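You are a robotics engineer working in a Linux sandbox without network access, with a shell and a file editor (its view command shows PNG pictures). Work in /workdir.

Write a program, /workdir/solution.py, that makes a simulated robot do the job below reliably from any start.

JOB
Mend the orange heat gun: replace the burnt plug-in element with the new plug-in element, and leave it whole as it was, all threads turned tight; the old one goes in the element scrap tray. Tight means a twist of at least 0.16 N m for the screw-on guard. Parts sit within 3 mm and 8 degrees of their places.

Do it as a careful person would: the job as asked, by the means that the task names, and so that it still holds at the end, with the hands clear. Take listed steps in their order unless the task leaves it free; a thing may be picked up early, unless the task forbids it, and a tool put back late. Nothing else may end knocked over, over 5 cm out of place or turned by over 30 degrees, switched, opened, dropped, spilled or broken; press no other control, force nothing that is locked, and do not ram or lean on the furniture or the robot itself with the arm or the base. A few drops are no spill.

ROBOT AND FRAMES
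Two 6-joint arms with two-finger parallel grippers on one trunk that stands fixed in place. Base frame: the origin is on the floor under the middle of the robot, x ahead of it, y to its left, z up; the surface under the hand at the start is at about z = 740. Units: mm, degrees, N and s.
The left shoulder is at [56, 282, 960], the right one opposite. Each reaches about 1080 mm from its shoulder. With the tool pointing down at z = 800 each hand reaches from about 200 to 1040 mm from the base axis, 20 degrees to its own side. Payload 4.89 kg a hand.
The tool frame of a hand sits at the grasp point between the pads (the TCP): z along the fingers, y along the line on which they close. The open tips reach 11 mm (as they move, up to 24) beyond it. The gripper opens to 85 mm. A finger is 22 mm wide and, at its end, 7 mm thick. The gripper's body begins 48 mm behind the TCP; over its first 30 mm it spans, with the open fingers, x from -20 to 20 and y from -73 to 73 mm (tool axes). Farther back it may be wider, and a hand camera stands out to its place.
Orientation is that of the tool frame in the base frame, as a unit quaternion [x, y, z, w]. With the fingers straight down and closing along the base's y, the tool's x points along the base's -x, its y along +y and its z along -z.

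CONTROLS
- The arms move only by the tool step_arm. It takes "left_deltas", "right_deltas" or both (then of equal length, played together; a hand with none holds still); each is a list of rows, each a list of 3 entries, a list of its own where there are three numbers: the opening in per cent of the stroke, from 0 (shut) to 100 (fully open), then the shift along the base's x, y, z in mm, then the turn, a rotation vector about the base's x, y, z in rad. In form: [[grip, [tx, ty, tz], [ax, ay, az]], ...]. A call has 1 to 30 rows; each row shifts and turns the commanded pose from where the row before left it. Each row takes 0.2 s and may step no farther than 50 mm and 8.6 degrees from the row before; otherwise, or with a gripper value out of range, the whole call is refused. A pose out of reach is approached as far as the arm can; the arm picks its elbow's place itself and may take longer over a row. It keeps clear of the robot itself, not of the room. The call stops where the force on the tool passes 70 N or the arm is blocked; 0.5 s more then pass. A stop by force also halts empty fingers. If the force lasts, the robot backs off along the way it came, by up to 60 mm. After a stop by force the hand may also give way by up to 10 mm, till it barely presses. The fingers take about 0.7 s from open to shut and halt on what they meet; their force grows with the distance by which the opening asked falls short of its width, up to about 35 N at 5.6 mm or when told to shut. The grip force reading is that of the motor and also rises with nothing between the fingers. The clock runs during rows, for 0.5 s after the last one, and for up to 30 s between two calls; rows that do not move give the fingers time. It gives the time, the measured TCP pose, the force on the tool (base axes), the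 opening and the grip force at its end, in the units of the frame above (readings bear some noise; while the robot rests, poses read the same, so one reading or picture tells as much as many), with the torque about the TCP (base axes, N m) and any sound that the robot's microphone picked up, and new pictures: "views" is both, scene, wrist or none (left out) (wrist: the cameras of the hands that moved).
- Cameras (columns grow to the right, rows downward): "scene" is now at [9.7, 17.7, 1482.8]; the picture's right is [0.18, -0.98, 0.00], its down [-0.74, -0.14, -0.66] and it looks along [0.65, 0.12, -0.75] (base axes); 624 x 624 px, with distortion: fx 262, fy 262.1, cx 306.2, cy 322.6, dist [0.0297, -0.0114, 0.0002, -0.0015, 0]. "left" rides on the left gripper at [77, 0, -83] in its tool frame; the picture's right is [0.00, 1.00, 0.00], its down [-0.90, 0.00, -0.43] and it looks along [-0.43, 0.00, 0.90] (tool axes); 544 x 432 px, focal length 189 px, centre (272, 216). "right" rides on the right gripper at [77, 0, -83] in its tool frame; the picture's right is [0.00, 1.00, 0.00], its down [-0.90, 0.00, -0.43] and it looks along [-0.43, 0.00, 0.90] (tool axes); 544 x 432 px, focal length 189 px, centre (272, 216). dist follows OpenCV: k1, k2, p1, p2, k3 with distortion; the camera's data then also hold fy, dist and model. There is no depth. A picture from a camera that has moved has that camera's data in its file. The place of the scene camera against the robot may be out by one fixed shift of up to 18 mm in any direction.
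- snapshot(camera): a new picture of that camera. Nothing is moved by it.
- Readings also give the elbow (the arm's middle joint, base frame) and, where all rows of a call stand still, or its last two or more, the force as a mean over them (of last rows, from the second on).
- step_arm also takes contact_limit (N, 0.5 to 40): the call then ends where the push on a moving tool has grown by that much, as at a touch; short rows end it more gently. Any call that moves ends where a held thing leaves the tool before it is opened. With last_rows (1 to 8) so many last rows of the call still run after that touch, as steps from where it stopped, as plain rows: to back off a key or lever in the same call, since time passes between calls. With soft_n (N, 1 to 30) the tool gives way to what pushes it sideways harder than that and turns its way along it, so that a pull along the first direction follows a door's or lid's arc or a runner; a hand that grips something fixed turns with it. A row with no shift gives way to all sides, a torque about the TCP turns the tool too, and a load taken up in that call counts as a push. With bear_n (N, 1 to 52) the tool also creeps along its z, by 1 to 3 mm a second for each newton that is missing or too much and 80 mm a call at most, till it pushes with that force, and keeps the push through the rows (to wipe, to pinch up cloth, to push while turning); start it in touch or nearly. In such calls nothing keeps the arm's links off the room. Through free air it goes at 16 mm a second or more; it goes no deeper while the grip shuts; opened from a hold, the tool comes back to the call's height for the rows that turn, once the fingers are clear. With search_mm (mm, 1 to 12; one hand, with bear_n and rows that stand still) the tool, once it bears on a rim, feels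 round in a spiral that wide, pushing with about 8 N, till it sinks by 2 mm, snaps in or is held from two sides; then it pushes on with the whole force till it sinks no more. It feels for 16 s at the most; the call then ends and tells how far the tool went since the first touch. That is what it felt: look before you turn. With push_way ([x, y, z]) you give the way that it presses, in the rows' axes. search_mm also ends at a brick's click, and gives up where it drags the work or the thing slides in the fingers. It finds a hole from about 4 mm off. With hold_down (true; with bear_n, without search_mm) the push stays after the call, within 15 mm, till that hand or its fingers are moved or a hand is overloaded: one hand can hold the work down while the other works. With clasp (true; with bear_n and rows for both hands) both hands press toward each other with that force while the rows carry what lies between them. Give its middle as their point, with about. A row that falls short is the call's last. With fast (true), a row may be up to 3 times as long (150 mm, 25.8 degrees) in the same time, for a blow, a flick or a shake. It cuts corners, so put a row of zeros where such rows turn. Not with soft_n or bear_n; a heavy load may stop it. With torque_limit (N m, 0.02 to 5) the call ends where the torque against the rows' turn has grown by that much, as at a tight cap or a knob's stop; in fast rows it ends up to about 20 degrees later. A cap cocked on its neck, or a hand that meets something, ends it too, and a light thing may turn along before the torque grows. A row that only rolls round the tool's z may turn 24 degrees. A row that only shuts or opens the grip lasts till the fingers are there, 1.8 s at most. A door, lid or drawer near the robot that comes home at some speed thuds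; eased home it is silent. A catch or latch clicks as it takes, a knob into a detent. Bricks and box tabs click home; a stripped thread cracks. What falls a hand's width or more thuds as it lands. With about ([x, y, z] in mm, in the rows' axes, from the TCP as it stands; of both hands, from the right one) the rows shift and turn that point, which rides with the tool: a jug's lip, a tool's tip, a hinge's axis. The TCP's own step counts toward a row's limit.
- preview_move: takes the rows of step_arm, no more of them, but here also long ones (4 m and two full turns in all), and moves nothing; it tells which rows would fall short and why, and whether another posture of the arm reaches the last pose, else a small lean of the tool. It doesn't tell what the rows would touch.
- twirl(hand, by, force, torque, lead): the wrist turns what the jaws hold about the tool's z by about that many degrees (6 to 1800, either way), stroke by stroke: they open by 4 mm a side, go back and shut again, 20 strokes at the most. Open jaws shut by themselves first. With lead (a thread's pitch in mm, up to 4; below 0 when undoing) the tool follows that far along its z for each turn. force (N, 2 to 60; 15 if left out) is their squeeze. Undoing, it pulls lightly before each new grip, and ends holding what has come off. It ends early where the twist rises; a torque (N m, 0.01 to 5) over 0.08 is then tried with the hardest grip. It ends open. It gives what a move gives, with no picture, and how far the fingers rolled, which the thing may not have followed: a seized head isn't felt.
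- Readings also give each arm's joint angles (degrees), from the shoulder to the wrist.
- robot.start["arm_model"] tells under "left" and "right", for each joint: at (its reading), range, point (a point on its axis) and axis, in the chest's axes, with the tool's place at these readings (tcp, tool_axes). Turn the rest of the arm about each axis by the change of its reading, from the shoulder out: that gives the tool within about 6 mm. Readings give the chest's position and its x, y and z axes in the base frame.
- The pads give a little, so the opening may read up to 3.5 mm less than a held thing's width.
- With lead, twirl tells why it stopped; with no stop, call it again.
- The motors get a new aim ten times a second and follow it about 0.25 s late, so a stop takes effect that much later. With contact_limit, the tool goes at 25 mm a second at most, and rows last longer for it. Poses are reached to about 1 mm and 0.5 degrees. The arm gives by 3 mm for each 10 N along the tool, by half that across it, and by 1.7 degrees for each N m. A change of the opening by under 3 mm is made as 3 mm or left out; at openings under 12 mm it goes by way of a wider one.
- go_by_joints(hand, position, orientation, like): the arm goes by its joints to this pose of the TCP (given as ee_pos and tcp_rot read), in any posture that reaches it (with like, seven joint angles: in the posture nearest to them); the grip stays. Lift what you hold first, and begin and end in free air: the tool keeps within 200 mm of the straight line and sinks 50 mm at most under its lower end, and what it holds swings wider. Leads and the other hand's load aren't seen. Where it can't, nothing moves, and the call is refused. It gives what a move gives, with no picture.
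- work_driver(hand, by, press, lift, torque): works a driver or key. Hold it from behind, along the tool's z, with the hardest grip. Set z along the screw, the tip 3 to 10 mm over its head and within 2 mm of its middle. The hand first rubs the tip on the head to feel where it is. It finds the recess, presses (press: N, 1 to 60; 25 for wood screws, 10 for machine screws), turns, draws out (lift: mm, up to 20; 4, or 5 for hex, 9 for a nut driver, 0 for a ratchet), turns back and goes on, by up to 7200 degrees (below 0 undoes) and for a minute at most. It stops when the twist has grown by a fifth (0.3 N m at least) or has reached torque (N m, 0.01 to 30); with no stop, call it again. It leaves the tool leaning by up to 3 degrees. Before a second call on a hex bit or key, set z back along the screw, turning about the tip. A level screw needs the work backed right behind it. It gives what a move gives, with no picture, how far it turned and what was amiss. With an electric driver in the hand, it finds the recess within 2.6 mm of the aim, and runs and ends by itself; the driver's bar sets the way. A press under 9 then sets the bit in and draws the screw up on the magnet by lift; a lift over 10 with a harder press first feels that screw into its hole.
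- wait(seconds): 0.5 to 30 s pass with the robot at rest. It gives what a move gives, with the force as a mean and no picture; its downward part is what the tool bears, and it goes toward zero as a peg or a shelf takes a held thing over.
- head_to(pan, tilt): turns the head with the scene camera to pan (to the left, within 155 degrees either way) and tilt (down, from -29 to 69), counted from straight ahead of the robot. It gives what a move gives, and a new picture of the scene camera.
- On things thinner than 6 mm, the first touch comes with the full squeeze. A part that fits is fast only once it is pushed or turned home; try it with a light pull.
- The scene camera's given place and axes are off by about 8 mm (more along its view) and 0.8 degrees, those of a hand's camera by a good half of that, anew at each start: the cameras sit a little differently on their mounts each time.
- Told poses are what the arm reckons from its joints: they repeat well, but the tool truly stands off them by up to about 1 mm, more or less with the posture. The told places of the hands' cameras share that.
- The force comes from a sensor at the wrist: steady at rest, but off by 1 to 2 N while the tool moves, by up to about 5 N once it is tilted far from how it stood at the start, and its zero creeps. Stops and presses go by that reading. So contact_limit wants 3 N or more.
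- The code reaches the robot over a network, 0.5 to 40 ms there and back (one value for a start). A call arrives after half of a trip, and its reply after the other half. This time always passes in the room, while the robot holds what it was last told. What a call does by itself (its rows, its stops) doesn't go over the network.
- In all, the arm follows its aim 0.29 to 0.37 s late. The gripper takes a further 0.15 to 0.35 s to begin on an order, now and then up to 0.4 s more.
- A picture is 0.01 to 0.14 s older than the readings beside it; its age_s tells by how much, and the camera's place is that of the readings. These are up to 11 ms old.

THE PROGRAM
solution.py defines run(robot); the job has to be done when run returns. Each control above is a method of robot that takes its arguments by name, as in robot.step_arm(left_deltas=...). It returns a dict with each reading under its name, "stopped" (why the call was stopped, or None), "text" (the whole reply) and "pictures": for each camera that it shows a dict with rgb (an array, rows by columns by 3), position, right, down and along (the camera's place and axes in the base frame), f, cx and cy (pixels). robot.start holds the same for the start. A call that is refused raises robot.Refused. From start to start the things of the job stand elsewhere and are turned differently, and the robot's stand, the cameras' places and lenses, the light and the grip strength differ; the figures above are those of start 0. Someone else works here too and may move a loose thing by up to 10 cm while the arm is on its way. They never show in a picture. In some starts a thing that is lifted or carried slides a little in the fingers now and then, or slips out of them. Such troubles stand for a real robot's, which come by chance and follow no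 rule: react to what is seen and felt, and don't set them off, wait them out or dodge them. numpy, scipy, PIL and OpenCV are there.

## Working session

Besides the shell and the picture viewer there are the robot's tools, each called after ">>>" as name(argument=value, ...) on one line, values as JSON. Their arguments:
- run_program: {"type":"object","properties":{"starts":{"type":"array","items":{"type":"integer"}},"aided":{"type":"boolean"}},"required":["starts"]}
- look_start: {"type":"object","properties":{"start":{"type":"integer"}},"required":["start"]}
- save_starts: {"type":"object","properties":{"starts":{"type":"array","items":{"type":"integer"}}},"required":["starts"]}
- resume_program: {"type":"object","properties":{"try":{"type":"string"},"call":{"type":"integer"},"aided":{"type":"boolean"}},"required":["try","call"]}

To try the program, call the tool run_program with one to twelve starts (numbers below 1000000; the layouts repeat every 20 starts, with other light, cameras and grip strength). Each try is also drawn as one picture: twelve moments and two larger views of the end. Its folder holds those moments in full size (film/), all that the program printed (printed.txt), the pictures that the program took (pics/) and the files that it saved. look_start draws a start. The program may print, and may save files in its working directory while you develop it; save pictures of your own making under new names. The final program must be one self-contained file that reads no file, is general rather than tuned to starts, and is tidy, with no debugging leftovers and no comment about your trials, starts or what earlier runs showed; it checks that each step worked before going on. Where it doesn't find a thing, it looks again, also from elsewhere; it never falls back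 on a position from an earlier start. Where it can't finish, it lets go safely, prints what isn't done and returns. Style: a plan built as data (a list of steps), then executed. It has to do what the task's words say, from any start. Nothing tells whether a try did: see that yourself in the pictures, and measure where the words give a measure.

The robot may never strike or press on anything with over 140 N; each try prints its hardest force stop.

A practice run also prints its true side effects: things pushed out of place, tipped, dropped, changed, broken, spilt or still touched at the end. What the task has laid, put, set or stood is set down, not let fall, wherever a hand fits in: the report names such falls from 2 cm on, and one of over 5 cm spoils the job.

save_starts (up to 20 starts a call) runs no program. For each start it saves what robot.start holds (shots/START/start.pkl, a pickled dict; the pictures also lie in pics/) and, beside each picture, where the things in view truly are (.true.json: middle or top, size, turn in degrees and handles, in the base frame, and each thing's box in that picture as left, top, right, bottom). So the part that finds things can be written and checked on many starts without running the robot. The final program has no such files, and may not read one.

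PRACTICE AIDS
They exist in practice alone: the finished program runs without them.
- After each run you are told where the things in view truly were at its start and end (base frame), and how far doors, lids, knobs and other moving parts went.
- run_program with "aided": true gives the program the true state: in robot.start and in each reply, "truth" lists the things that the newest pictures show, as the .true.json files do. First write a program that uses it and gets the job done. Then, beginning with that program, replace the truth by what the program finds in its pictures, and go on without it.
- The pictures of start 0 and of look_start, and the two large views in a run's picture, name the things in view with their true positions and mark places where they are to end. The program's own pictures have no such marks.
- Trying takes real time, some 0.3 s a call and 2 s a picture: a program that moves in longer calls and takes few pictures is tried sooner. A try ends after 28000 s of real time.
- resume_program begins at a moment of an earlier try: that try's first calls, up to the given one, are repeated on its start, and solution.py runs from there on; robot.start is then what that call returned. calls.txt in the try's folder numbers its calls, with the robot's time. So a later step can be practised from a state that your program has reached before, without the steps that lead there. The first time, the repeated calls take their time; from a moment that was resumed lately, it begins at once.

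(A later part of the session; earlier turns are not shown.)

```bash
cd /workdir; for s in 2 4 13; do echo "--- $s"; grep -v "^  #" runs/026_start$s/log.txt | grep -v "^< sight.*support [01]\.\(9\|00\|8\)" | awk '/===== put the guard down/{f=1} f' | cut -c1-200 | grep -v "grip_heading\|^> \|fit_in_hand" | head -60; done
```

```text
--- 2
===== put the guard down
< free_spot guard -> [391.32 -84.53 795.77 -82.49 0. ] T[guard [602, 120, 1014] top 1042 yaw 0 tilt 0]
< check_hold -> True T[guard [391, -85, 814] top 842 yaw 0 tilt 0] expected [391.2 -84.7 841.17 -82.46 0.16] bias [0. 0. 0. 0. 0.]
< set_down [391.32 -84.53 795.77 -82.49 0. ] -> None
===== lift the tube and its sleeve off
< grasp outlet tube -> True T[tube [602, 120, 931] top 981 yaw -90 tilt 1]
===== put the tube down
< free_spot outlet tube -> [456.32 130.47 838.77 -82.49 0. ] T[tube [602, 120, 1016] top 1065 yaw -91 tilt 1]
< check_hold -> True T[tube [456, 130, 834] top 883 yaw -91 tilt 1] expected [456.47 130.91 883.57 -82.62 -0.09] bias [ 1.06 0.77 -0.14 0. 0.09]
< set_down [456.32 130.47 838.77 -82.49 0. ] -> None
===== pull the burnt element out
< grasp burnt element -> True T[burnt [602, 120, 917] top 962 yaw -90 tilt 0]
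===== put the burnt element in the scrap tray
< search_colours tray -> (0.79 [ 515.21 -209.41 740. 84. 0. ])
< check_hold -> False T[burnt [516, -207, 831] top 877 yaw -93 tilt 0] expected [ 516.13 -206.91 879.67 -82.13 -0. ] bias [1.45 0.91 0. 0. 0. ]
< set_down [ 516.4 -207.39 834.77 -82.49 0. ] -> None
===== plug the new element in
< sight socket -> [602.39 120.4 882.77 -82.49 0. ] support 0.75
< measure_on_gun socket -> [602.07 120.96 881.74 -82.49 0. ] 
< locate new element -> [681.35 -49.7 833.77 0. 0. ] T[new p [680, -50, 788] top 833 yaw -90 tilt 0]
< grasp new element -> True T[new p [681, -50, 788] top 833 yaw -91 tilt 0]
< pick_up new element -> None T[new p [681, -50, 829] top 874 yaw -91 tilt 0]
< check_hold -> True T[new p [602, 120, 945] top 991 yaw -91 tilt 1] expected [602.14 120.98 990.98 -82.46 -0.25] bias [0.64 0.58 0. 0. 0. ]
< lower_onto new element -> True T[new p [602, 121, 918] top 964 yaw -91 tilt 1]
< measure_on_gun cap -> [602.47 121.11 962.86 -82.49 0. ] T[new p [601, 120, 917] top 962 yaw -91 tilt 0]
< leave_seated new element -> True T[new p [601, 120, 917] top 962 yaw -91 tilt 0]
===== put the tube and its sleeve back
< measure_on_gun cap -> [602.43 121.04 962.88 -82.49 0. ] 
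< locate outlet tube -> [457.25 130.73 838.77 -82.49 0. ] T[tube [456, 130, 789] top 838 yaw -90 tilt 0]
< grasp outlet tube -> True T[tube [457, 130, 789] top 838 yaw -91 tilt 0]
< pick_up outlet tube -> None T[tube [457, 130, 829] top 878 yaw -91 tilt 0]
< check_hold -> True T[tube [602, 120, 1029] top 1078 yaw -91 tilt 0] expected [ 602.66 120.71 1078.67 -82.46 0.01] bias [ 1.02 0.69 -0.55 0. -0.06]
< lower_onto outlet tube -> True T[tube [602, 120, 931] top 980 yaw -91 tilt 0]
< measure_on_gun rim -> [603.05 121.06 980.87 -82.49 0. ] T[tube [602, 120, 931] top 980 yaw -91 tilt 0]
===== screw the guard on tight
< measure_on_gun rim -> [603.02 121.16 980.97 -82.49 0. ] 
< locate guard -> [392.52 -84.25 795.77 -82.49 0. ] T[guard [391, -85, 767] top 795 yaw -1 tilt 0]
< grasp guard -> True T[guard [392, -85, 768] top 795 yaw -1 tilt 0]
< pick_up guard -> None T[guard [392, -85, 807] top 835 yaw -1 tilt 0]
< check_hold -> True T[guard [603, 120, 1027] top 1055 yaw 0 tilt 0] expected [ 603.27 120.82 1055.57 -82.3 0.01] bias [1.01 0.56 0.07 0. 0.69]
< check_hold -> True T[guard [603, 121, 1026] top 1053 yaw -1 tilt 0] expected [ 602.85 121.14 1053.77 -82.78 0.06] bias [1.01 0.56 0.07 0. 0.69]
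< check_hold -> False T[guard [603, 121, 1025] top 1053 yaw 0 tilt 0] expected [ 603.05 121.32 1053.57 -82.13 0.02] bias [1.01 0.56 0.07 0. 0.69]
< lower_onto guard -> False T[guard [603, 121, 1025] top 1053 yaw 0 tilt 0]
< free_spot guard -> [391.32 -84.53 795.77 -82.49 0. ] T[guard [603, 121, 1025] top 1053 yaw 0 tilt 0]
< check_hold -> False T[guard [391, -85, 813] top 840 yaw -1 tilt 0] expected [391.32 -84.75 840.87 -82.62 0.15] bias [1.01 0.56 0.07 0. 0.69]
< sight bore -> None
< sight bore -> None
< sight bore -> [370.55 -69.08 795.77 -82.49 0. ] support 0.53
< seek bore -> [370.55 -69.08 795.77 -82.49 0. ]
< sight bore -> None
< sight bore -> [375.89 -73.26 795.77 -82.49 0. ] support 0.58
< seek bore -> [375.89 -73.26 795.77 -82.49 0. ]
< sight bore -> None
< sight bore -> [374.36 -72.24 795.77 -82.49 0. ] support 0.53
< seek bore -> [374.36 -72.24 795.77 -82.49 0. ]
< sight bore -> None
< sight bore -> [374.47 -72.8 795.77 -82.49 0. ] support 0.52
< seek bore -> [374.47 -72.8 795.77 -82.49 0. ]
< sight bore -> None
< sight bore -> [374.68 -72.64 795.77 -82.49 0. ] support 0.58
--- 4
===== put the guard down
< free_spot guard -> [414.04 69.3 796.36 -82.5 0. ] T[guard [598, 69, 1014] top 1042 yaw 0 tilt 0]
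< check_hold -> True T[guard [414, 69, 813] top 841 yaw 0 tilt 0] expected [414.05 69.1 841.06 -82.46 -0.09] bias [0. 0. 0. 0. 0.]
< set_down [414.04 69.3 796.36 -82.5 0. ] -> None
===== lift the tube and its sleeve off
< grasp outlet tube -> True T[tube [598, 69, 931] top 980 yaw -90 tilt 1]
===== put the tube down
< free_spot outlet tube -> [ 414.04 -180.7 839.36 -82.5 0. ] T[tube [598, 69, 1016] top 1065 yaw -90 tilt 0]
< check_hold -> True T[tube [415, -181, 834] top 883 yaw -90 tilt 0] expected [ 414.36 -180.95 884.06 -82.46 -0.16] bias [-1.44 0.54 -0.56 0. 0.81]
< set_down [ 414.04 -180.7 839.36 -82.5 0. ] -> None
===== pull the burnt element out
< grasp burnt element -> True T[burnt [599, 69, 917] top 962 yaw -90 tilt 0]
===== put the burnt element in the scrap tray
< search_colours tray -> (0.79 [ 561.83 -280.15 740. 60. 0. ])
< check_hold -> True T[burnt [565, -276, 834] top 879 yaw -91 tilt 0] expected [ 564.5 -276.62 880.26 -82.46 0.16] bias [-1.29 0.26 0. 0. 0. ]
< set_down [ 564.25 -277.1 835.36 -82.5 0. ] -> None
===== plug the new element in
< measure_on_gun socket -> [598.31 68.52 882.72 -82.5 0. ] 
< locate new element -> [ 678.68 -100.86 834.36 -0. 0. ] T[new p [680, -100, 788] top 833 yaw -90 tilt 0]
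< grasp new element -> True T[new p [679, -100, 788] top 833 yaw -90 tilt 0]
< pick_up new element -> None T[new p [679, -100, 828] top 874 yaw -90 tilt 0]
< check_hold -> True T[new p [599, 69, 946] top 991 yaw -90 tilt 0] expected [598.37 68.01 991.96 -82.62 -0.1 ] bias [-1.4 0.37 0. 0. 0. ]
< lower_onto new element -> True T[new p [599, 69, 918] top 963 yaw -90 tilt 0]
< measure_on_gun cap -> [598.3 68.59 963.59 -82.5 0. ] T[new p [599, 69, 917] top 962 yaw -91 tilt 0]
< leave_seated new element -> True T[new p [599, 69, 917] top 962 yaw -91 tilt 0]
===== put the tube and its sleeve back
< measure_on_gun cap -> [598.04 68.53 963.49 -82.5 0. ] 
< locate outlet tube -> [ 413.69 -180.7 839.36 -82.5 0. ] T[tube [415, -180, 789] top 838 yaw -90 tilt 0]
< grasp outlet tube -> True T[tube [414, -180, 789] top 838 yaw -91 tilt 0]
< pick_up outlet tube -> None T[tube [413, -181, 829] top 878 yaw -91 tilt 0]
< check_hold -> True T[tube [598, 69, 1028] top 1077 yaw -91 tilt 0] expected [ 598.42 68.64 1078.36 -82.46 0.16] bias [-1.35 0.86 -0.94 0. 0.58]
< lower_onto outlet tube -> True T[tube [598, 69, 931] top 980 yaw -91 tilt 0]
< measure_on_gun rim -> [597.4 68.63 981.65 -82.5 0. ] T[tube [599, 69, 931] top 980 yaw -90 tilt 0]
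===== screw the guard on tight
< measure_on_gun rim -> [597.64 68.58 981.78 -82.5 0. ] 
< locate guard -> [412.57 69.69 796.36 -82.5 0. ] T[guard [414, 70, 767] top 795 yaw 0 tilt 0]
< grasp guard -> True T[guard [412, 70, 768] top 795 yaw 0 tilt 0]
< pick_up guard -> None T[guard [412, 70, 807] top 835 yaw 0 tilt 0]
< check_hold -> True T[guard [598, 68, 1027] top 1054 yaw 0 tilt 0] expected [ 597.86 67.92 1055.46 -82.46 -0.08] bias [-0.76 0.06 -0.19 0. 0.29]
< check_hold -> False T[guard [598, 68, 1026] top 1053 yaw -1 tilt 0] expected [ 597.47 68.01 1054.36 -82.46 -0.16] bias [-0.76 0.06 -0.19 0. 0.29]
< lower_onto guard -> False T[guard [598, 68, 1026] top 1053 yaw -1 tilt 0]
< free_spot guard -> [414.04 69.3 796.36 -82.5 0. ] T[guard [598, 68, 1026] top 1053 yaw -1 tilt 0]
< check_hold -> False T[guard [414, 69, 813] top 841 yaw -1 tilt 1] expected [413.5 68.89 841.16 -82.46 0.39] bias [-0.76 0.06 -0.19 0. 0.29]
< sight bore -> None
< sight bore -> None
< sight bore -> [424.24 84.81 796.36 -82.5 0. ] support 0.61
< seek bore -> [424.24 84.81 796.36 -82.5 0. ]
< sight bore -> None
< sight bore -> None
< sight bore -> None
< sight bore -> [428.91 67.69 796.36 -82.5 0. ] support 0.61
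< seek bore -> [428.91 67.69 796.36 -82.5 0. ]
< sight bore -> None
< sight bore -> [420.42 84.73 796.36 -82.5 0. ] support 0.56
< seek bore -> [420.42 84.73 796.36 -82.5 0. ]
< sight bore -> None
< sight bore -> [423.09 80.78 796.36 -82.5 0. ] support 0.59
< seek bore -> [423.09 80.78 796.36 -82.5 0. ]
< sight bore -> None
< sight bore -> [422. 81.7 796.36 -82.5 0. ] support 0.61
--- 13
===== put the guard down
< free_spot guard -> [457.99 184.49 795.34 -82.45 0. ] T[guard [598, 219, 1014] top 1043 yaw -1 tilt 2]
< check_hold -> True T[guard [459, 184, 814] top 843 yaw -1 tilt 2] expected [457.88 184.37 840.44 -82.46 -0.16] bias [0. 0. 0. 0. 0.]
< set_down [457.99 184.49 795.34 -82.45 0. ] -> None
===== lift the tube and its sleeve off
< grasp outlet tube -> True T[tube [598, 219, 931] top 980 yaw -90 tilt 0]
===== put the tube down
< free_spot outlet tube -> [ 352.99 -220.51 838.34 -82.45 0. ] T[tube [597, 219, 1015] top 1064 yaw -90 tilt 0]
< check_hold -> True T[tube [354, -222, 834] top 883 yaw -90 tilt 0] expected [ 353.33 -221.12 883.54 -82.46 0.01] bias [-1.81 -0.28 -0.17 0. 0.4 ]
< set_down [ 352.99 -220.51 838.34 -82.45 0. ] -> None
===== pull the burnt element out
< grasp burnt element -> True T[burnt [598, 219, 919] top 964 yaw -90 tilt 1]
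===== put the burnt element in the scrap tray
< search_colours tray -> (0.75 [467.75 -88.07 740. 60. 0. ])
< check_hold -> True T[burnt [469, -89, 835] top 881 yaw -90 tilt 1] expected [468.75 -88.4 879.34 -82.46 -0.01] bias [-2.01 0.09 0. 0. 0. ]
< set_down [468.33 -87.87 834.34 -82.45 0. ] -> None
===== plug the new element in
< measure_on_gun socket -> [596.89 219.92 881.62 -82.45 0. ] 
< locate new element -> [678.29 49.71 833.34 0. 0. ] T[new p [680, 50, 788] top 833 yaw -90 tilt 0]
< grasp new element -> True T[new p [679, 50, 788] top 833 yaw -91 tilt 0]
< pick_up new element -> None T[new p [679, 50, 829] top 874 yaw -91 tilt 0]
< check_hold -> True T[new p [598, 220, 946] top 991 yaw -91 tilt 0] expected [597.26 219.72 990.74 -82.46 -0.15] bias [-1.38 0.27 0. 0. 0. ]
< lower_onto new element -> True T[new p [598, 220, 918] top 963 yaw -91 tilt 0]
< measure_on_gun cap -> [597.31 219.94 962.8 -82.45 0. ] T[new p [599, 220, 917] top 962 yaw -91 tilt 0]
< leave_seated new element -> True T[new p [599, 220, 917] top 962 yaw -91 tilt 0]
===== put the tube and its sleeve back
< measure_on_gun cap -> [597.24 220.11 962.48 -82.45 0. ] 
< locate outlet tube -> [ 352.63 -221.76 838.34 -82.45 0. ] T[tube [354, -221, 789] top 838 yaw -90 tilt 0]
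< grasp outlet tube -> True T[tube [352, -222, 789] top 838 yaw -91 tilt 0]
< pick_up outlet tube -> None T[tube [353, -222, 829] top 878 yaw -91 tilt 0]
< check_hold -> True T[tube [598, 221, 1027] top 1076 yaw -92 tilt 0] expected [ 597.12 220.71 1077.44 -82.3 -0.09] bias [-1.82 0.1 -0.12 0. 0.46]
< lower_onto outlet tube -> True T[tube [598, 221, 931] top 980 yaw -92 tilt 0]
< measure_on_gun rim -> [596.62 220.15 980.84 -82.45 0. ] T[tube [599, 221, 931] top 980 yaw -92 tilt 0]
===== screw the guard on tight
< measure_on_gun rim -> [596.73 220.27 981.22 -82.45 0. ] 
< sight bore -> None
< seek bore -> [392.98 155.95 795.34 -82.45 0. ]
< locate guard -> [392.93 156.59 795.34 -82.45 0. ] T[guard [395, 156, 767] top 795 yaw -2 tilt 0]
< grasp guard -> True T[guard [394, 156, 768] top 795 yaw -2 tilt 0]
< pick_up guard -> None T[guard [393, 156, 807] top 835 yaw -2 tilt 0]
< check_hold -> True T[guard [597, 220, 1027] top 1055 yaw -3 tilt 0] expected [ 596.41 220.59 1055.24 -82.62 0.1 ] bias [-1.75 -0.52 0.46 0. -0.14]
< lower_onto guard -> True T[guard [598, 220, 906] top 933 yaw -3 tilt 0]
===== push the nozzle on
< measure_on_gun rim -> [596.68 219.53 981.04 -82.45 0. ] 
< locate nozzle -> [396.9 94.25 798.34 -83.21 0. ] T[nozzle [399, 94, 769] top 798 yaw -91 tilt 0]
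< grasp nozzle -> True T[nozzle [397, 94, 769] top 798 yaw -91 tilt 0]
< pick_up nozzle -> None T[nozzle [397, 94, 809] top 838 yaw -91 tilt 0]
< check_hold -> False T[nozzle [597, 220, 1029] top 1059 yaw -92 tilt 1] expected [ 596.42 220.1 1056.14 -82.37 -0.09] bias [-1.72 -2.34 0. -0.03 0. ]
< lower_onto nozzle -> False T[nozzle [597, 220, 1029] top 1059 yaw -92 tilt 1]
< free_spot nozzle -> [407.99 79.49 798.34 -82.45 0. ] T[nozzle [597, 220, 1029] top 1059 yaw -92 tilt 1]
< check_hold -> False T[nozzle [408, 80, 816] top 846 yaw -92 tilt 1] expected [407.92 79.8 842.84 -82.37 -0.09] bias [-1.72 -2.34 0. -0.03 0. ]
< set_down [407.99 79.49 798.34 -82.45 0. ] -> None
< measure_on_gun rim -> [597.05 220.01 980.88 -82.45 0. ] 
< locate nozzle -> [406.15 79.85 798.34 -84.98 0. ] T[nozzle [408, 80, 769] top 798 yaw -93 tilt 0]
< grasp nozzle -> True T[nozzle [407, 80, 769] top 798 yaw -93 tilt 0]
< pick_up nozzle -> None T[nozzle [406, 80, 799] top 829 yaw -95 tilt 2]
< check_hold -> True T[nozzle [598, 219, 1017] top 1046 yaw -92 tilt 2] expected [ 597.29 219.93 1056.04 -82.56 -0.25] bias [-1.23 -2.48 0. 0.03 0. ]
< check_hold -> False T[nozzle [597, 220, 1018] top 1049 yaw -92 tilt 3] expected [ 596.51 220.15 1057.04 -82.56 0.24] bias [-1.23 -2.48 0. 0.03 0. ]
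< lower_onto nozzle -> False T[nozzle [597, 220, 1018] top 1049 yaw -92 tilt 3]
< free_spot nozzle -> [397.99 94.49 798.34 -82.45 0. ] T[nozzle [597, 220, 1018] top 1049 yaw -92 tilt 3]
```

```bash
cd /workdir; awk '/===== pull the nozzle/{f=1} f' runs/026_start15/log.txt | cut -c1-330; cut -c1-250 runs/026_start17/log.txt
```

```text
===== pull the nozzle off
  #41 [53] r step_ p=[650.4 71.0 1060.6] h=-82.5 z=[0.1 0.1] j7=-67.9 f=[-0.2 0.1 -0.1] w=85.2 e=[0.2 -0.0 0.0][0.1 -0.1 -0.0] 
  #42 snapshot
< sight slot -> [ 650.19 71.33 1022.57 -82.45 0. ] support 0.85
> grasp nozzle [ 650.19 71.33 1022.57 -82.45 0. ] -82.45
  #43 [54] r step_ p=[649.5 70.8 1047.9] h=-82.5 z=[0.1 0.1] j7=-67.9 f=[0.1 -0.2 -0.2] w=65.1 e=[-0.7 -0.5 -0.7][0.1 -0.1 -0.0] 
  #44 [55] r step_ p=[650.5 71.0 1048.0] h=-82.5 z=[0.1 0.1] j7=-67.9 f=[-0.1 0.0 0.1] w=65.1 e=[0.3 -0.3 -0.6][0.1 -0.1 -0.0] 
  #45 snapshot
< sight slot -> [ 650.19 71.28 1022.57 -82.57 0. ] support 0.83
  #46 [58] r step_* p=[650.4 70.9 988.6] h=-82.5 z=[0.1 0.1] j7=-67.9 f=[-0.1 -0.1 0.3] w=65.1 e=[0.2 -0.4 0.0][0.1 -0.1 -0.0] 
  #47 [60] r step_ p=[650.4 70.9 988.7] h=-82.5 z=[0.1 0.1] j7=-67.9 f=[0.0 0.0 0.1] w=65.1 e=[0.2 -0.4 0.1][0.1 -0.1 -0.0] 
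  #48 [62] r step_ p=[650.4 70.9 988.8] h=-82.5 z=[0.1 0.1] j7=-67.9 f=[0.0 0.0 0.2] w=40.3 e=[0.2 -0.3 0.2][0.1 -0.1 -0.0] 
  #49 snapshot
< fit_in_hand view -> [ 650.72 71.89 1022.57 -82.49 0.08] T[nozzle [651, 70, 991] top 1020 yaw -90 tilt 0] expected [ 650.29 71.34 1022.57 -82.62 0.08] bias [0. 0. 0. 0. 0.] support 0.58
< grasp nozzle -> True T[nozzle [651, 70, 991] top 1020 yaw -90 tilt 0]
  #50 [63] r wait p=[650.4 70.9 988.8] h=-82.5 z=[0.1 0.1] j7=-67.9 f=[0.2 -0.2 0.1] w=40.3 
  #51 [64] l step_ p=[649.8 140.8 817.8] h=90.1 z=[0.2 -28.6] j7=-87.0 f=[-2.1 -0.3 7.5] w=49.3 
  #52 [65] r step_ p=[650.1 70.8 989.1] h=-82.5 z=[0.2 0.0] j7=-67.9 f=[-0.3 0.0 -4.4] w=40.3 e=[-0.1 -0.4 -2.0][-0.0 -0.1 -0.0] L=[649.9 140.8 817.7] [-2.4 -0.3 7.5] 
  #53 [66] r step_ p=[650.4 70.8 989.1] h=-82.5 z=[0.2 0.0] j7=-67.9 f=[1.8 0.1 -12.3] w=40.3 e=[0.2 -0.4 -4.5][-0.0 -0.1 -0.0] L=[650.4 140.8 817.6] [-4.4 0.5 14.0] 
  #54 [67] r step_ p=[650.7 71.3 989.8] h=-82.3 z=[0.2 0.0] j7=-68.0 f=[2.0 1.5 -17.9] w=40.3 e=[0.5 0.1 -6.3][-0.0 -0.1 0.2] L=[650.5 140.8 817.8] [-5.9 0.3 18.2] 
  #55 [68] r step_ p=[650.7 71.7 990.3] h=-82.3 z=[-0.0 0.2] j7=-68.0 f=[3.3 1.6 -22.0] w=40.3 e=[0.5 0.5 -8.3][0.1 0.0 0.2] L=[650.6 140.9 818.0] [-8.2 0.5 23.0] 
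  #56 [69] r step_ p=[651.0 70.8 996.1] h=-82.5 z=[0.2 0.0] j7=-67.9 f=[0.9 -1.1 -9.2] w=40.3 e=[0.8 -0.4 -5.0][-0.0 -0.1 -0.0] L=[650.7 140.6 817.4] [-6.1 -0.2 23.8] 
  #57 [70] r step_ p=[649.6 71.2 1003.9] h=-82.5 z=[0.2 0.0] j7=-67.9 f=[1.7 -0.7 -0.3] w=40.3 e=[-0.6 -0.0 0.3][-0.0 -0.1 -0.0] L=[650.7 140.6 817.4] [-7.5 0.2 24.9] ## heard: pop
  #58 [71] r step_ p=[649.2 71.0 1006.4] h=-82.5 z=[0.2 0.2] j7=-67.9 f=[0.2 -0.3 -0.8] w=40.3 e=[-1.0 -0.2 0.3][0.2 -0.1 -0.0] L=[650.7 140.6 817.4] [-6.9 -0.2 25.1] 
  #59 [72] r step_ p=[649.8 70.9 1009.0] h=-82.5 z=[0.1 0.1] j7=-67.9 f=[0.2 0.2 -0.9] w=40.3 e=[-0.4 -0.3 0.4][0.1 -0.1 -0.0] L=[650.7 140.6 817.4] [-7.1 0.4 25.8] 
  #60 [73] l step_ p=[650.2 141.2 817.5] h=90.3 z=[0.2 -28.8] j7=-86.9 f=[-0.7 -0.1 1.2] w=49.3 
===== put the nozzle down
< free_spot nozzle -> [420.19 21.01 800.57 -82.44 0. ] T[nozzle [650, 70, 1010] top 1039 yaw -90 tilt 0]
> set_down [420.19 21.01 800.57 -82.44 0. ]
  #61 [74] r step_ p=[650.3 71.1 1065.9] h=-82.5 z=[0.1 0.1] j7=-67.9 f=[0.2 -0.1 -0.5] w=29.4 ## stopped in row 3 (right hand): the held thing left the tool; the commanded pose is now the measured one
< free_spot nozzle -> [420.19 21.01 800.57 -82.44 0. ] T[nozzle [650, 70, 1003] top 1032 yaw -92 tilt 0]
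> set_down [420.19 21.01 800.57 -82.44 0. ]
  #62 [77] r step_ p=[420.0 20.6 1065.5] h=-82.5 z=[0.1 0.1] j7=-60.5 f=[0.8 -0.2 0.2] w=0.0 e=[-0.3 0.1 -0.1][0.1 -0.1 -0.2] 
  #63 [79] r step_ p=[420.3 20.9 812.0] h=-82.5 z=[0.1 0.1] j7=-60.5 f=[0.0 -0.7 -0.1] w=0.0 e=[0.0 0.4 0.2][0.1 -0.1 -0.2] 
  #64 [81] r step_ p=[419.5 20.7 812.3] h=-82.1 z=[0.1 0.1] j7=-60.8 f=[0.2 -0.2 0.2] w=85.2 e=[-0.8 0.1 0.4][0.1 -0.1 0.2] 
  #65 [84] r step_ p=[419.5 20.5 1066.2] h=-82.1 z=[0.1 0.1] j7=-60.8 f=[-0.1 -0.2 -0.8] w=85.2 e=[-0.8 -0.1 0.6][0.1 -0.1 0.2] 
  #66 [86] r step_ p=[500.4 -129.1 1125.8] h=-82.1 z=[0.1 0.1] j7=-79.2 f=[0.1 0.4 -0.3] w=85.2 e=[-0.0 -0.3 0.2][0.1 -0.1 0.3] 
  #67 [87] l step_ p=[650.3 141.3 817.6] h=90.1 z=[0.2 -28.6] j7=-87.0 f=[-1.2 -0.2 0.6] w=71.9 
  #68 [89] l step_ p=[649.9 216.7 947.4] h=90.1 z=[0.2 -28.6] j7=-95.5 f=[-0.9 -0.1 -0.7] w=71.9 
FINAL T[nozzle [650, 70, 1003] top 1032 yaw -92 tilt 0] T[guard [651, 70, 899] top 927 yaw -90 tilt 0] T[tube [650, 70, 931] top 980 yaw -90 tilt 0]  T[new p [730, -100, 788] top 833 yaw -90 tilt 0]  T[body [651, 135, 815] top 882 yaw -90 tilt 0] lean 0
===== find the gun
< search_colours gun -> (0.94 [658. 74.2 740. 0. 0. ])
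< search_colours gun -> (0.77 [643.14 76.57 740. 0. 0. ])
< search_colours gun -> (0.72 [626.78 75.74 740. -15. 0. ])
===== find the new element
  #1 [4] l step_ p=[577.7 375.1 1150.6] h=90.2 z=[-0.1 0.1] j7=-99.8 f=[-0.7 -0.1 -0.1] w=72.3 
  #2 [6] r step_ p=[608.2 -56.1 1119.8] h=180.0 z=[0.0 0.0] j7=21.9 f=[-0.3 0.4 -0.2] w=85.3 e=[0.2 -0.3 -0.2][0.0 0.0 0.0] 
  #3 snapshot
< search_colours spare -> (0.82 [759.86 295.35 740. 0. 0. ])
===== calibrate the hand camera
  #4 [9] r step_ p=[697.7 153.6 1050.6] h=-126.1 z=[0.4 0.1] j7=-20.8 f=[-0.3 0.0 0.1] w=85.3 e=[-62.2 -141.7 47.6][0.2 -0.3 -36.1] ## right hand out of reach, approached as far as the arm can: row 8 (row 8: joint 3 at its end (1 is at the shoulder);
  #5 [10] r step_ p=[698.5 155.3 1049.6] h=-125.7 z=[0.4 0.5] j7=-21.3 f=[-0.4 -0.2 0.0] w=85.3 e=[-61.4 -140.0 46.6][0.6 -0.2 -35.7] ## right hand out of reach, approached as far as the arm can: row 1 (row 1: joint 3 at its end (1 is at the shoulder
  #6 [11] r step_ p=[698.3 155.2 1049.0] h=-125.7 z=[0.3 0.4] j7=-21.3 f=[0.2 0.3 0.2] w=85.3 e=[-0.2 -0.1 -0.6][-0.1 0.1 0.0] 
  #7 [11] r step_ p=[697.1 154.3 1054.9] h=-125.7 z=[0.4 0.5] j7=-21.3 f=[-0.4 0.3 0.1] w=85.3 e=[-1.4 -1.0 -8.1][0.0 -0.0 -0.0] ## right hand out of reach, approached as far as the arm can: row 1 (row 1: joint 3 at its end (1 is at the shoulder); sh
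  #8 [12] r step_ p=[696.5 153.9 1059.0] h=-125.7 z=[0.6 0.6] j7=-21.3 f=[-0.3 0.2 -0.3] w=85.3 e=[-2.0 -1.4 -4.0][0.1 -0.2 -0.0] ## right hand out of reach, approached as far as the arm can: row 1 (row 1: joint 3 at its end (1 is at the shoulder); s
FINAL T[nozzle [650, 70, 991] top 1020 yaw -90 tilt 0] T[guard [650, 70, 899] top 927 yaw -90 tilt 0] T[tube [650, 70, 931] top 980 yaw -90 tilt 0]  T[new p [730, -100, 788] top 833 yaw -90 tilt 0]  T[body [650, 135, 815] top 882 yaw -90 tilt 0] lean
```

```bash
cd /workdir; ls; ls dev runs; wc -l dev/main.py; sed -n 1,420p dev/main.py
```

```text
dev
pics
runs
shots
solution.py
start0
dev:
a1.py
a1lib.py
callof.py
calold.py
col.py
data.py
dims.py
e1.py
e10.py
e2.py
e3.py
e4.py
e5.py
e6.py
e7.py
e8.py
e9.py
ed.py
kin.py
lib.py
main.py
main_v1.py
mk.sh
mont.py
mounts.pkl
patches.py
rect.py
replay.py
rough.py
shapes_t.py
slide.py
t1.py
t2.py
vis.py
wrap.py

runs:
002_start19
003_start0
004_start0
005_start0
006_start0
007_start0
008_start0
009_start0
010_start0
011_start0
012_start1
012_start2
012_start3
012_start4
013_start3
014_start3
015_start3
016_start3
017_start3
018_start10
018_start11
018_start12
018_start5
018_start6
018_start7
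018_start8
018_start9
019_start16
020_start16
021_start16
022_start16
023_start16
024_start1
024_start16
024_start2
024_start5
025_start5
026_start11
026_start13
026_start14
026_start15
026_start17
026_start2
026_start4
026_start5
1047 dev/main.py
"""Replace the burnt plug-in element of the orange heat gun.

The left hand holds the gun by its handle. The right hand takes off the nozzle, the guard and
the outlet tube with its sleeve, swaps the element and builds the hot end up again. Every part
is measured with the right hand's camera just before it is gripped or built upon.

Lengths are in mm, angles in degrees. The pose of a thing is [x, y, z, heading, tilt].
"""
import re
from dataclasses import dataclass

import cv2
import numpy as np
from scipy.optimize import least_squares
from scipy.spatial.transform import Rotation

BENCH = 740.0           # height of the work surface
STROKE = 85.0           # widest opening of the jaws
HOVER = 38.0            # height of the TCP over a thing while it is measured
CLEARANCE = 18.0        # gap under a carried part
GUARD_PITCH = 2.0
GUARD_TURNS = 3.0
GUARD_TORQUE = 0.3      # N m, well over the 0.16 that counts as tight
UP = np.array([0.0, 0.0, 1.0])
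X, Y, Z, HEADING, TILT = range(5)


class Trouble(Exception):
    """A step did not work."""


class Dropped(Trouble):
    """The part is no longer in the hand."""


def turn(axis, degrees):
    return Rotation.from_euler(axis, degrees, degrees=True).as_matrix()


def tool(heading, lean=0.0):
    """Fingers down, with the camera toward the heading and the wrist leaning the same way."""
    return turn('z', heading) @ turn('y', lean) @ np.diag([1.0, -1.0, -1.0])


def spin_between(first, second):
    return Rotation.from_matrix(second @ first.T).as_rotvec()


def fold(angle, period):
    return (angle + period / 2) % period - period / 2


def distance(a, b):
    return float(np.hypot(a[X] - b[X], a[Y] - b[Y]))


# ---------------------------------------------------------------- what the things look like

RISE, FALL, RIDGE = (-1, 0, 1), (1, 0, -1), (-0.5, 1, -0.5)


@dataclass
class Probes:
    """Points of a model; at each, three samples along its normal are weighed up."""
    points: np.ndarray
    normals: np.ndarray
    weights: tuple
    layer: str
    contrast: float
    gap: float = 1.2


@dataclass(eq=False)
class Shape:
    probes: list
    round: bool = True      # a round shape is described with its x axis toward the camera


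def circle(radius, z, start, end, count):
    angles = np.radians(start + (end - start) * (np.arange(count) + 0.5) / count)
    return np.stack([radius * np.cos(angles), radius * np.sin(angles), np.full(count, z)], 1)


def arc(radius, z, start, end, count, *look):
    return Probes(circle(radius, z, start, end, count), circle(1, 0, start, end, count), *look)


def slot_edge(half_length, half_width, end_count, *look):
    """The slot lies half a facet off the nozzle's heading, so that the pads meet flats."""
    points, normals = [], []
    for side in (1, -1):
        points += [(x, side * half_width, 0) for x in np.linspace(-23, 23, 14)]
        points += [(side * half_length, y * half_width, 0) for y in np.linspace(-0.45, 0.45, end_count)]
        normals += [(0, side, 0)] * 14 + [(side, 0, 0)] * end_count
    spin = turn('z', -HALF_FACET).T
    return Probes(np.array(points) @ spin, np.array(normals) @ spin, *look)


def coloured(layer, points, expected=True):
    points = np.array(points, float)
    return Probes(points, np.zeros_like(points), (0, 1 if expected else -1, 0), layer, 0.3)


def outline(half_x, half_y, z):
    steps = np.linspace(-1, 1, 5)
    return [(i * half_x, j * half_y, z) for i in steps for j in steps if max(abs(i), abs(j)) == 1]


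HALF_FACET = 7.5
SLOT = Shape([slot_edge(25.8, 1.3, 3, RISE, 'light', 15, 1.0),
              slot_edge(28.3, 3.45, 5, FALL, 'light', 15, 1.0)], round=False)
RIM = Shape([arc(16.55, 0, 0, 360, 60, RIDGE, 'light', 6, 1.6)])
BORE = Shape([arc(18.15, 0, 0, 360, 48, RISE, 'light', 6),
              arc(23.8, -1.4, 110, 250, 16, RISE, 'green', 6)])
CAP = Shape([arc(14.3, -1.5, 95, 265, 24, FALL, 'tan', 20),
             arc(14.55, -8.2, -80, 80, 20, FALL, 'tan', 20)])
SOCKET = Shape([arc(11.1, -10, 110, 250, 20, FALL, 'yellow', 8),
                arc(11.1, -2, -70, 70, 20, FALL, 'yellow', 8)])

GUN = Shape([coloured('orange', [(0, y, z) for y in (-14, 0, 14, 45) for z in (50, 65, 78)]),
             coloured('dark', [(0, y, z) for y in (-12, 12) for z in (120, 135, 150)]),
             coloured('dark', [(0, y, 45) for y in (115, 130, 145)]),
             coloured('rust', [(-51, y, 8) for y in range(-50, 180, 22)]),
             coloured('rust', [(-72, y, 0) for y in range(-50, 180, 32)], False),
             coloured('rust', [(x, y, 0) for x in (-50, -20) for y in (-76, 202)], False)], round=False)
SPARE = Shape([coloured('white', circle(6, 91, 0, 360, 5)),
               coloured('white', circle(25, 5, -110, 110, 6)),
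               coloured('bench', circle(46, 0, -115, 115, 7)),
               coloured('white', [(0, y, z) for y in (-25, 25) for z in (75, 92)] + [(0, 0, 62)], False)])
TRAY = Shape([coloured('red', outline(69, 54, 33) + outline(30, 25, 33)),
              coloured('red', outline(83, 68, 28), False)], round=False)


@dataclass(frozen=True)
class Part:
    name: str
    shape: str      # key of the shape that its top shows
    height: float
    seat: float     # its foot over the bench when it is built in
    below: float    # top of what it goes onto, over the bench
    grip: float     # the TCP over its foot
    width: float    # between the pads
    play: float     # the deepest it can be stopped by missing its seat, over that seat


SHAPES = {'slot': SLOT, 'rim': RIM, 'bore': BORE, 'cap': CAP, 'socket': SOCKET}
NOZZLE = Part('nozzle', 'slot', 58, 222, 240, 24, 40.6, 12.5)
GUARD = Part('guard', 'bore', 55, 132, 240, 63, 51.6, 10.0)
TUBE = Part('outlet tube', 'rim', 98, 142, 222, 83, 36.0, 2.0)
BURNT = Part('burnt element', 'cap', 90, 132, 142, 83, 29.0, 4.0)
NEW = Part('new element', 'cap', 90, 132, 142, 83, 29.0, 4.0)
HOLDER_FLOOR = 3.0
TRAY_FLOOR = 4.0
HANDLE = (70.0, 75.0, 48.7)     # where it is held: out from the barrel, over the bench, width

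# Upright cylinders (x, y, radius, top) round the gun, its stand and the left hand on its handle.
GUN_BULK = ([(0, 0, 32, 290), (0, 0, 52, 75), (-40, 102, 32, 600), (40, 102, 32, 600)]
            + [(0, y, 32, 110) for y in (40, 80)] + [(0, y, 48, 600) for y in (140, 190, 240)])


def underside(opening):
    """Points on the lowest faces of the hand, in the tool's frame."""
    fingers = [(x, side * (opening / 2 + out), z) for x in (-12, 0, 12) for side in (1, -1)
               for out, z in ((0, 20), (8, 20), (22, -20))]
    knuckles = [(x, y, -45) for x in (-20, 0, 20) for y in np.linspace(-73, 73, 11)]
    camera = [(x, y, -65) for x in (40, 60, 80, 100) for y in (-25, 0, 25)]
    return np.array(fingers + knuckles + camera + [(-42, y, -90) for y in (-25, 0, 25)])


# ---------------------------------------------------------------- seeing

class View:
    """A picture, with its camera's pose corrected by a mount error (shift, turn)."""

    def __init__(self, picture, mount=np.zeros(6)):
        self.picture = picture
        self.remount(mount)
        rgb = cv2.GaussianBlur(np.asarray(picture['rgb'], np.float32), (0, 0), 0.6)
        red, green, blue = cv2.split(rgb)
        hue, saturation, value = cv2.split(cv2.cvtColor(rgb / 255, cv2.COLOR_RGB2HSV))
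        hue = (hue + 90) % 360 - 90
        bench = (hue > 85) & (hue < 185) & (saturation > 0.14) & (value > 0.06)
        level = np.median(value[bench]) if bench.sum() > 500 else np.median(value)
        colours = {
            'bench': bench,
            'red': (hue > -15) & (hue < 7.5) & (saturation > 0.45) & (value > 0.12),
            'rust': (hue >= 7.5) & (hue < 32) & (saturation > 0.4),
            'orange': (hue > 13) & (hue < 32) & (saturation > 0.6) & (value > 0.9 * level),
            'white': (saturation < 0.3) & (value > 1.35 * level),
            'dark': (value < 0.75 * level) & ((saturation < 0.5) | (value < 0.1))}
        self.layers = {name: 2 * mask.astype(np.float32) - 1 for name, mask in colours.items()}
        self.layers.update(light=(red + green + blue) / 3, yellow=(red + green) / 2 - blue,
                           green=green - (red + blue) / 2, tan=np.minimum.reduce([red, 1.25 * green, 1.6 * blue]))

    def remount(self, mount):
        axes = np.array([self.picture[key] for key in ('right', 'down', 'along')], float)
        self.origin = np.array(self.picture['position'], float) + mount[:3] @ axes
        self.axes = Rotation.from_rotvec(mount[3:], degrees=True).as_matrix() @ axes

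    def pixels(self, points):
        picture = self.picture
        local = (points - self.origin) @ self.axes.T
        depth = np.maximum(local[..., 2], 1e-3)
        x, y = local[..., 0] / depth, local[..., 1] / depth
        if picture.get('dist') is not None:
            k1, k2, p1, p2, k3 = picture['dist']
            square = np.minimum(x * x + y * y, 2.5)
            scale = 1 + square * (k1 + square * (k2 + square * k3))
            x, y = (x * scale + 2 * p1 * x * y + p2 * (square + 2 * x * x),
                    y * scale + 2 * p2 * x * y + p1 * (square + 2 * y * y))
        return np.stack([picture['cx'] + picture['f'] * x,
                         picture['cy'] + picture.get('fy', picture['f']) * y], -1) - 0.5

    def sample(self, layer, points):
        """Values of a layer at a table of points."""
        pixels = np.clip(self.pixels(points), -9, 9999).astype(np.float32)
        return cv2.remap(self.layers[layer], pixels, None, cv2.INTER_LINEAR)

    def attitude(self, shape, pose):
        away = self.origin - pose[:3]
        heading = np.degrees(np.arctan2(away[Y], away[X])) if shape.round else pose[HEADING]
        return turn('z', heading) @ turn('y', pose[TILT])

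    def response(self, probes, points, normals):
        return sum(weight * self.sample(probes.layer, points + side * probes.gap * normals)
                   for side, weight in zip((-1, 0, 1), probes.weights) if weight) / probes.contrast

    def scores(self, shape, pose, shifts):
        """How well the shape matches at each of the shifts from the pose, from -1 to 1."""
        attitude = self.attitude(shape, pose).T
        return np.concatenate([
            np.tanh(self.response(probes, (probes.points @ attitude + pose[:3])[:, None] + shifts,
                                  (probes.normals @ attitude)[:, None]))
            for probes in shape.probes]).mean(0)

    def search(self, shape, pose, radius, turns=(0,), step=1.25):
        """The best score and pose within the radius, at the pose's height."""
        grid = np.arange(-(radius // step), radius // step + 1) * step
        shifts = np.array([(x, y, 0) for x in grid for y in grid if np.hypot(x, y) <= radius])
        tiles = np.round(shifts / (64 * step)) @ (1, 1000, 0)
        best = (-1.0, pose)
        for tile in np.unique(tiles):
            middle = shifts[tiles == tile].mean(0)
            local = shifts[tiles == tile] - middle
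            for spin in turns:
                trial = pose + [*middle, spin, 0]
                scores = self.scores(shape, trial, local)
                if scores.max() > best[0]:
                    best = (scores.max(), trial + [*local[scores.argmax()], 0, 0])
        return best

    def search_colours(self, shape, near, radius, turns=(0,), step=6.0):
        """Like search, for a thing on the bench; gives the middle of the best matches."""
        pose = self.search(shape, np.array([near[X], near[Y], BENCH, 0, 0]), radius, turns, step)[1]
        grid = np.linspace(-2.5 * step, 2.5 * step, 15)
        shifts = np.array([(x, y, 0) for x in grid for y in grid])
        scores = self.scores(shape, pose, shifts)
        return scores.max(), pose + [*shifts[scores > scores.max() - 0.04].mean(0), 0, 0]

    def trace(self, shape, pose, reach):
        """For each probe the pixel of its edge, the direction across that edge and a weight."""
        attitude = self.attitude(shape, pose).T
        steps = np.linspace(-reach, reach, 41)
        found = []
        for probes in shape.probes:
            points, normals = probes.points @ attitude + pose[:3], probes.normals @ attitude
            profile = self.response(probes, points[:, None] + steps[:, None] * normals[:, None], normals[:, None])
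            profile = cv2.GaussianBlur(profile, (9, 1), 1.5, borderType=cv2.BORDER_REPLICATE)
            peak = profile.argmax(1)
            weight = np.clip(profile.max(1) - 0.3, 0, 1) * (peak > 0) * (peak < len(steps) - 1)
            edge = points + steps[peak, None] * normals
            pixel = self.pixels(edge)
            along = self.pixels(edge + 0.1 * np.cross(normals, attitude[2])) - pixel
            across = along[:, ::-1] * (1, -1) / np.linalg.norm(along, axis=1, keepdims=True)
            found.append((pixel, across, weight))
        return [np.concatenate(column) for column in zip(*found)]

    def misfit(self, shape, pose, edges):
        pixel, across, weight = edges
        points = np.concatenate([probes.points for probes in shape.probes])
        return weight * ((self.pixels(points @ self.attitude(shape, pose).T + pose[:3]) - pixel) * across).sum(1)

    def support(self, shape, pose):
        """The share of the shape's probes that lie on an edge."""
        edges = self.trace(shape, pose, 1.4)
        return float(np.mean((edges[2] > 0.15) & (np.abs(self.misfit(shape, pose, edges)) < 0.9 * edges[2])))


def solve(residuals, size):
    start = least_squares(residuals, np.zeros(size), loss='soft_l1', f_scale=0.5).x
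    return least_squares(residuals, start, loss='cauchy', f_scale=0.4).x


def fit(views, shape, pose, free):
    """Move the free entries of the pose till the shape lies on the edges in all views."""
    moves = np.eye(5)[list(free) + ([] if shape.round else [HEADING])]
    for reach in (2.5, 1.8, 1.4):
        traced = [view.trace(shape, pose, reach) for view in views]

        def residuals(change):
            misfits = [view.misfit(shape, pose + change @ moves, edges) for view, edges in zip(views, traced)]
            return np.concatenate(misfits + [0.03 * change])

        pose = pose + solve(residuals, len(moves)) @ moves
    return pose


def fit_mount(sightings, cap):
    """The camera's mount error and the cap's pose that explain all sightings of the cap."""
    spread = np.array([6, 6, 6, 0.5, 0.5, 0.5, 50, 50, 0.7])

    def residuals(values):
        for view, _ in sightings:
            view.remount(values[:6])
        misfits = [view.misfit(CAP, cap + [*values[6:], 0, 0], edges) for view, edges in sightings]
        return np.concatenate(misfits + [0.4 * values / spread])

    values = solve(residuals, 9)
    residuals(values)
    return values[:6], cap + [*values[6:], 0, 0]


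# ---------------------------------------------------------------- moving

class Arm:
    """One arm. Both arms share the newest readings.

    Rows act on the commanded pose, which is not read out; aim and attitude keep count of it.
    """

    def __init__(self, robot, side, readings):
        self.robot, self.side, self.readings = robot, side, readings
        self.opening = STROKE
        self.clicked = False        # the last sound of a push fit was its going home
        self.aim, self.attitude = self.position, self.rotation

    def reading(self, name):
        return np.array(self.readings[f'{self.side}_{name}'], float)

    @property
    def position(self):
        return self.reading('ee_pos')

    @property
    def rotation(self):
        return Rotation.from_quat(self.reading('tcp_rot')).as_matrix()

    @property
    def width(self):
        return float(self.reading('width'))

    def call(self, control, **arguments):
        reply = getattr(self.robot, control)(**arguments)
        self.readings.update(reply)
        for sound in re.findall('snap|pop', str(reply.get('heard'))):
            self.clicked = sound == 'snap'
        return reply

    def row(self, shift=(0, 0, 0), spin=(0, 0, 0)):
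        return [100 * self.opening / STROKE, [float(v) for v in shift], [float(v) for v in spin]]

    def count(self, rows):
        for _, shift, spin in rows:
            self.aim = self.aim + shift
            self.attitude = Rotation.from_rotvec(spin).as_matrix() @ self.attitude
        return rows

    def trust_readings(self, share=1.0):
        self.count([self.row(share * (self.position - self.aim), share * spin_between(self.attitude, self.rotation))])

    def play(self, rows, **options):
        """Run the rows; the reply's "stopped" is set only by a touch that was asked for."""
        reply = self.call('step_arm', **{f'{self.side}_deltas': rows}, **options)
        self.count(rows)
        if reply['stopped']:
            self.trust_readings()
            if 'left the tool' in reply['stopped']:
                raise Dropped('the part slipped out of the fingers')
            if 'contact_limit' not in options:
                raise Trouble(f'the {self.side} arm was stopped: {reply["stopped"]}')
        return reply

    def force(self):
        """The mean force on the resting tool."""
        self.call('wait', seconds=0.5)
        return self.reading('mean force')

    def set_opening(self, opening):
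        self.opening = min(opening, STROKE)
        self.play([self.row()] * 2)

    def roll(self, degrees):
        count = int(abs(degrees) // 23) + 1
        self.play([self.row(spin=np.radians(degrees / count) * self.attitude[:, 2])] * count + [self.row()])

    def unwind(self, rotation):
        """Do a long roll toward the rotation first, the way that the wrist has room for."""
        quaternion = Rotation.from_matrix(self.rotation.T @ rotation).as_quat()
        twist = fold(2 * np.degrees(np.arctan2(quaternion[2], quaternion[3])), 360)
        wrist = self.reading('joint angles')[-1]
        twist = fold(wrist + twist, 360) - wrist
        if abs(twist) > 100:
            self.roll(twist)

    def move(self, position, rotation=None, touch=None):
        """Go straight to the pose. With touch (N), tell whether something stopped the hand."""
        if rotation is None:
            rotation = self.attitude
        self.unwind(rotation)
        for _ in range(2):
            shift, spin = position - self.aim, spin_between(self.attitude, rotation)
            count = min(int(max(np.linalg.norm(shift) / 35, np.degrees(np.linalg.norm(spin)) / 8)) + 1, 29)
            rows = [self.row(shift / count, spin / count)] * count
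            if touch:
                return bool(self.play(rows, contact_limit=touch)['stopped'])
            self.play(rows + [self.row()])
            if np.linalg.norm(position - self.position) < 2.5:
                self.trust_readings(0.25)
                return False
            self.trust_readings()
```

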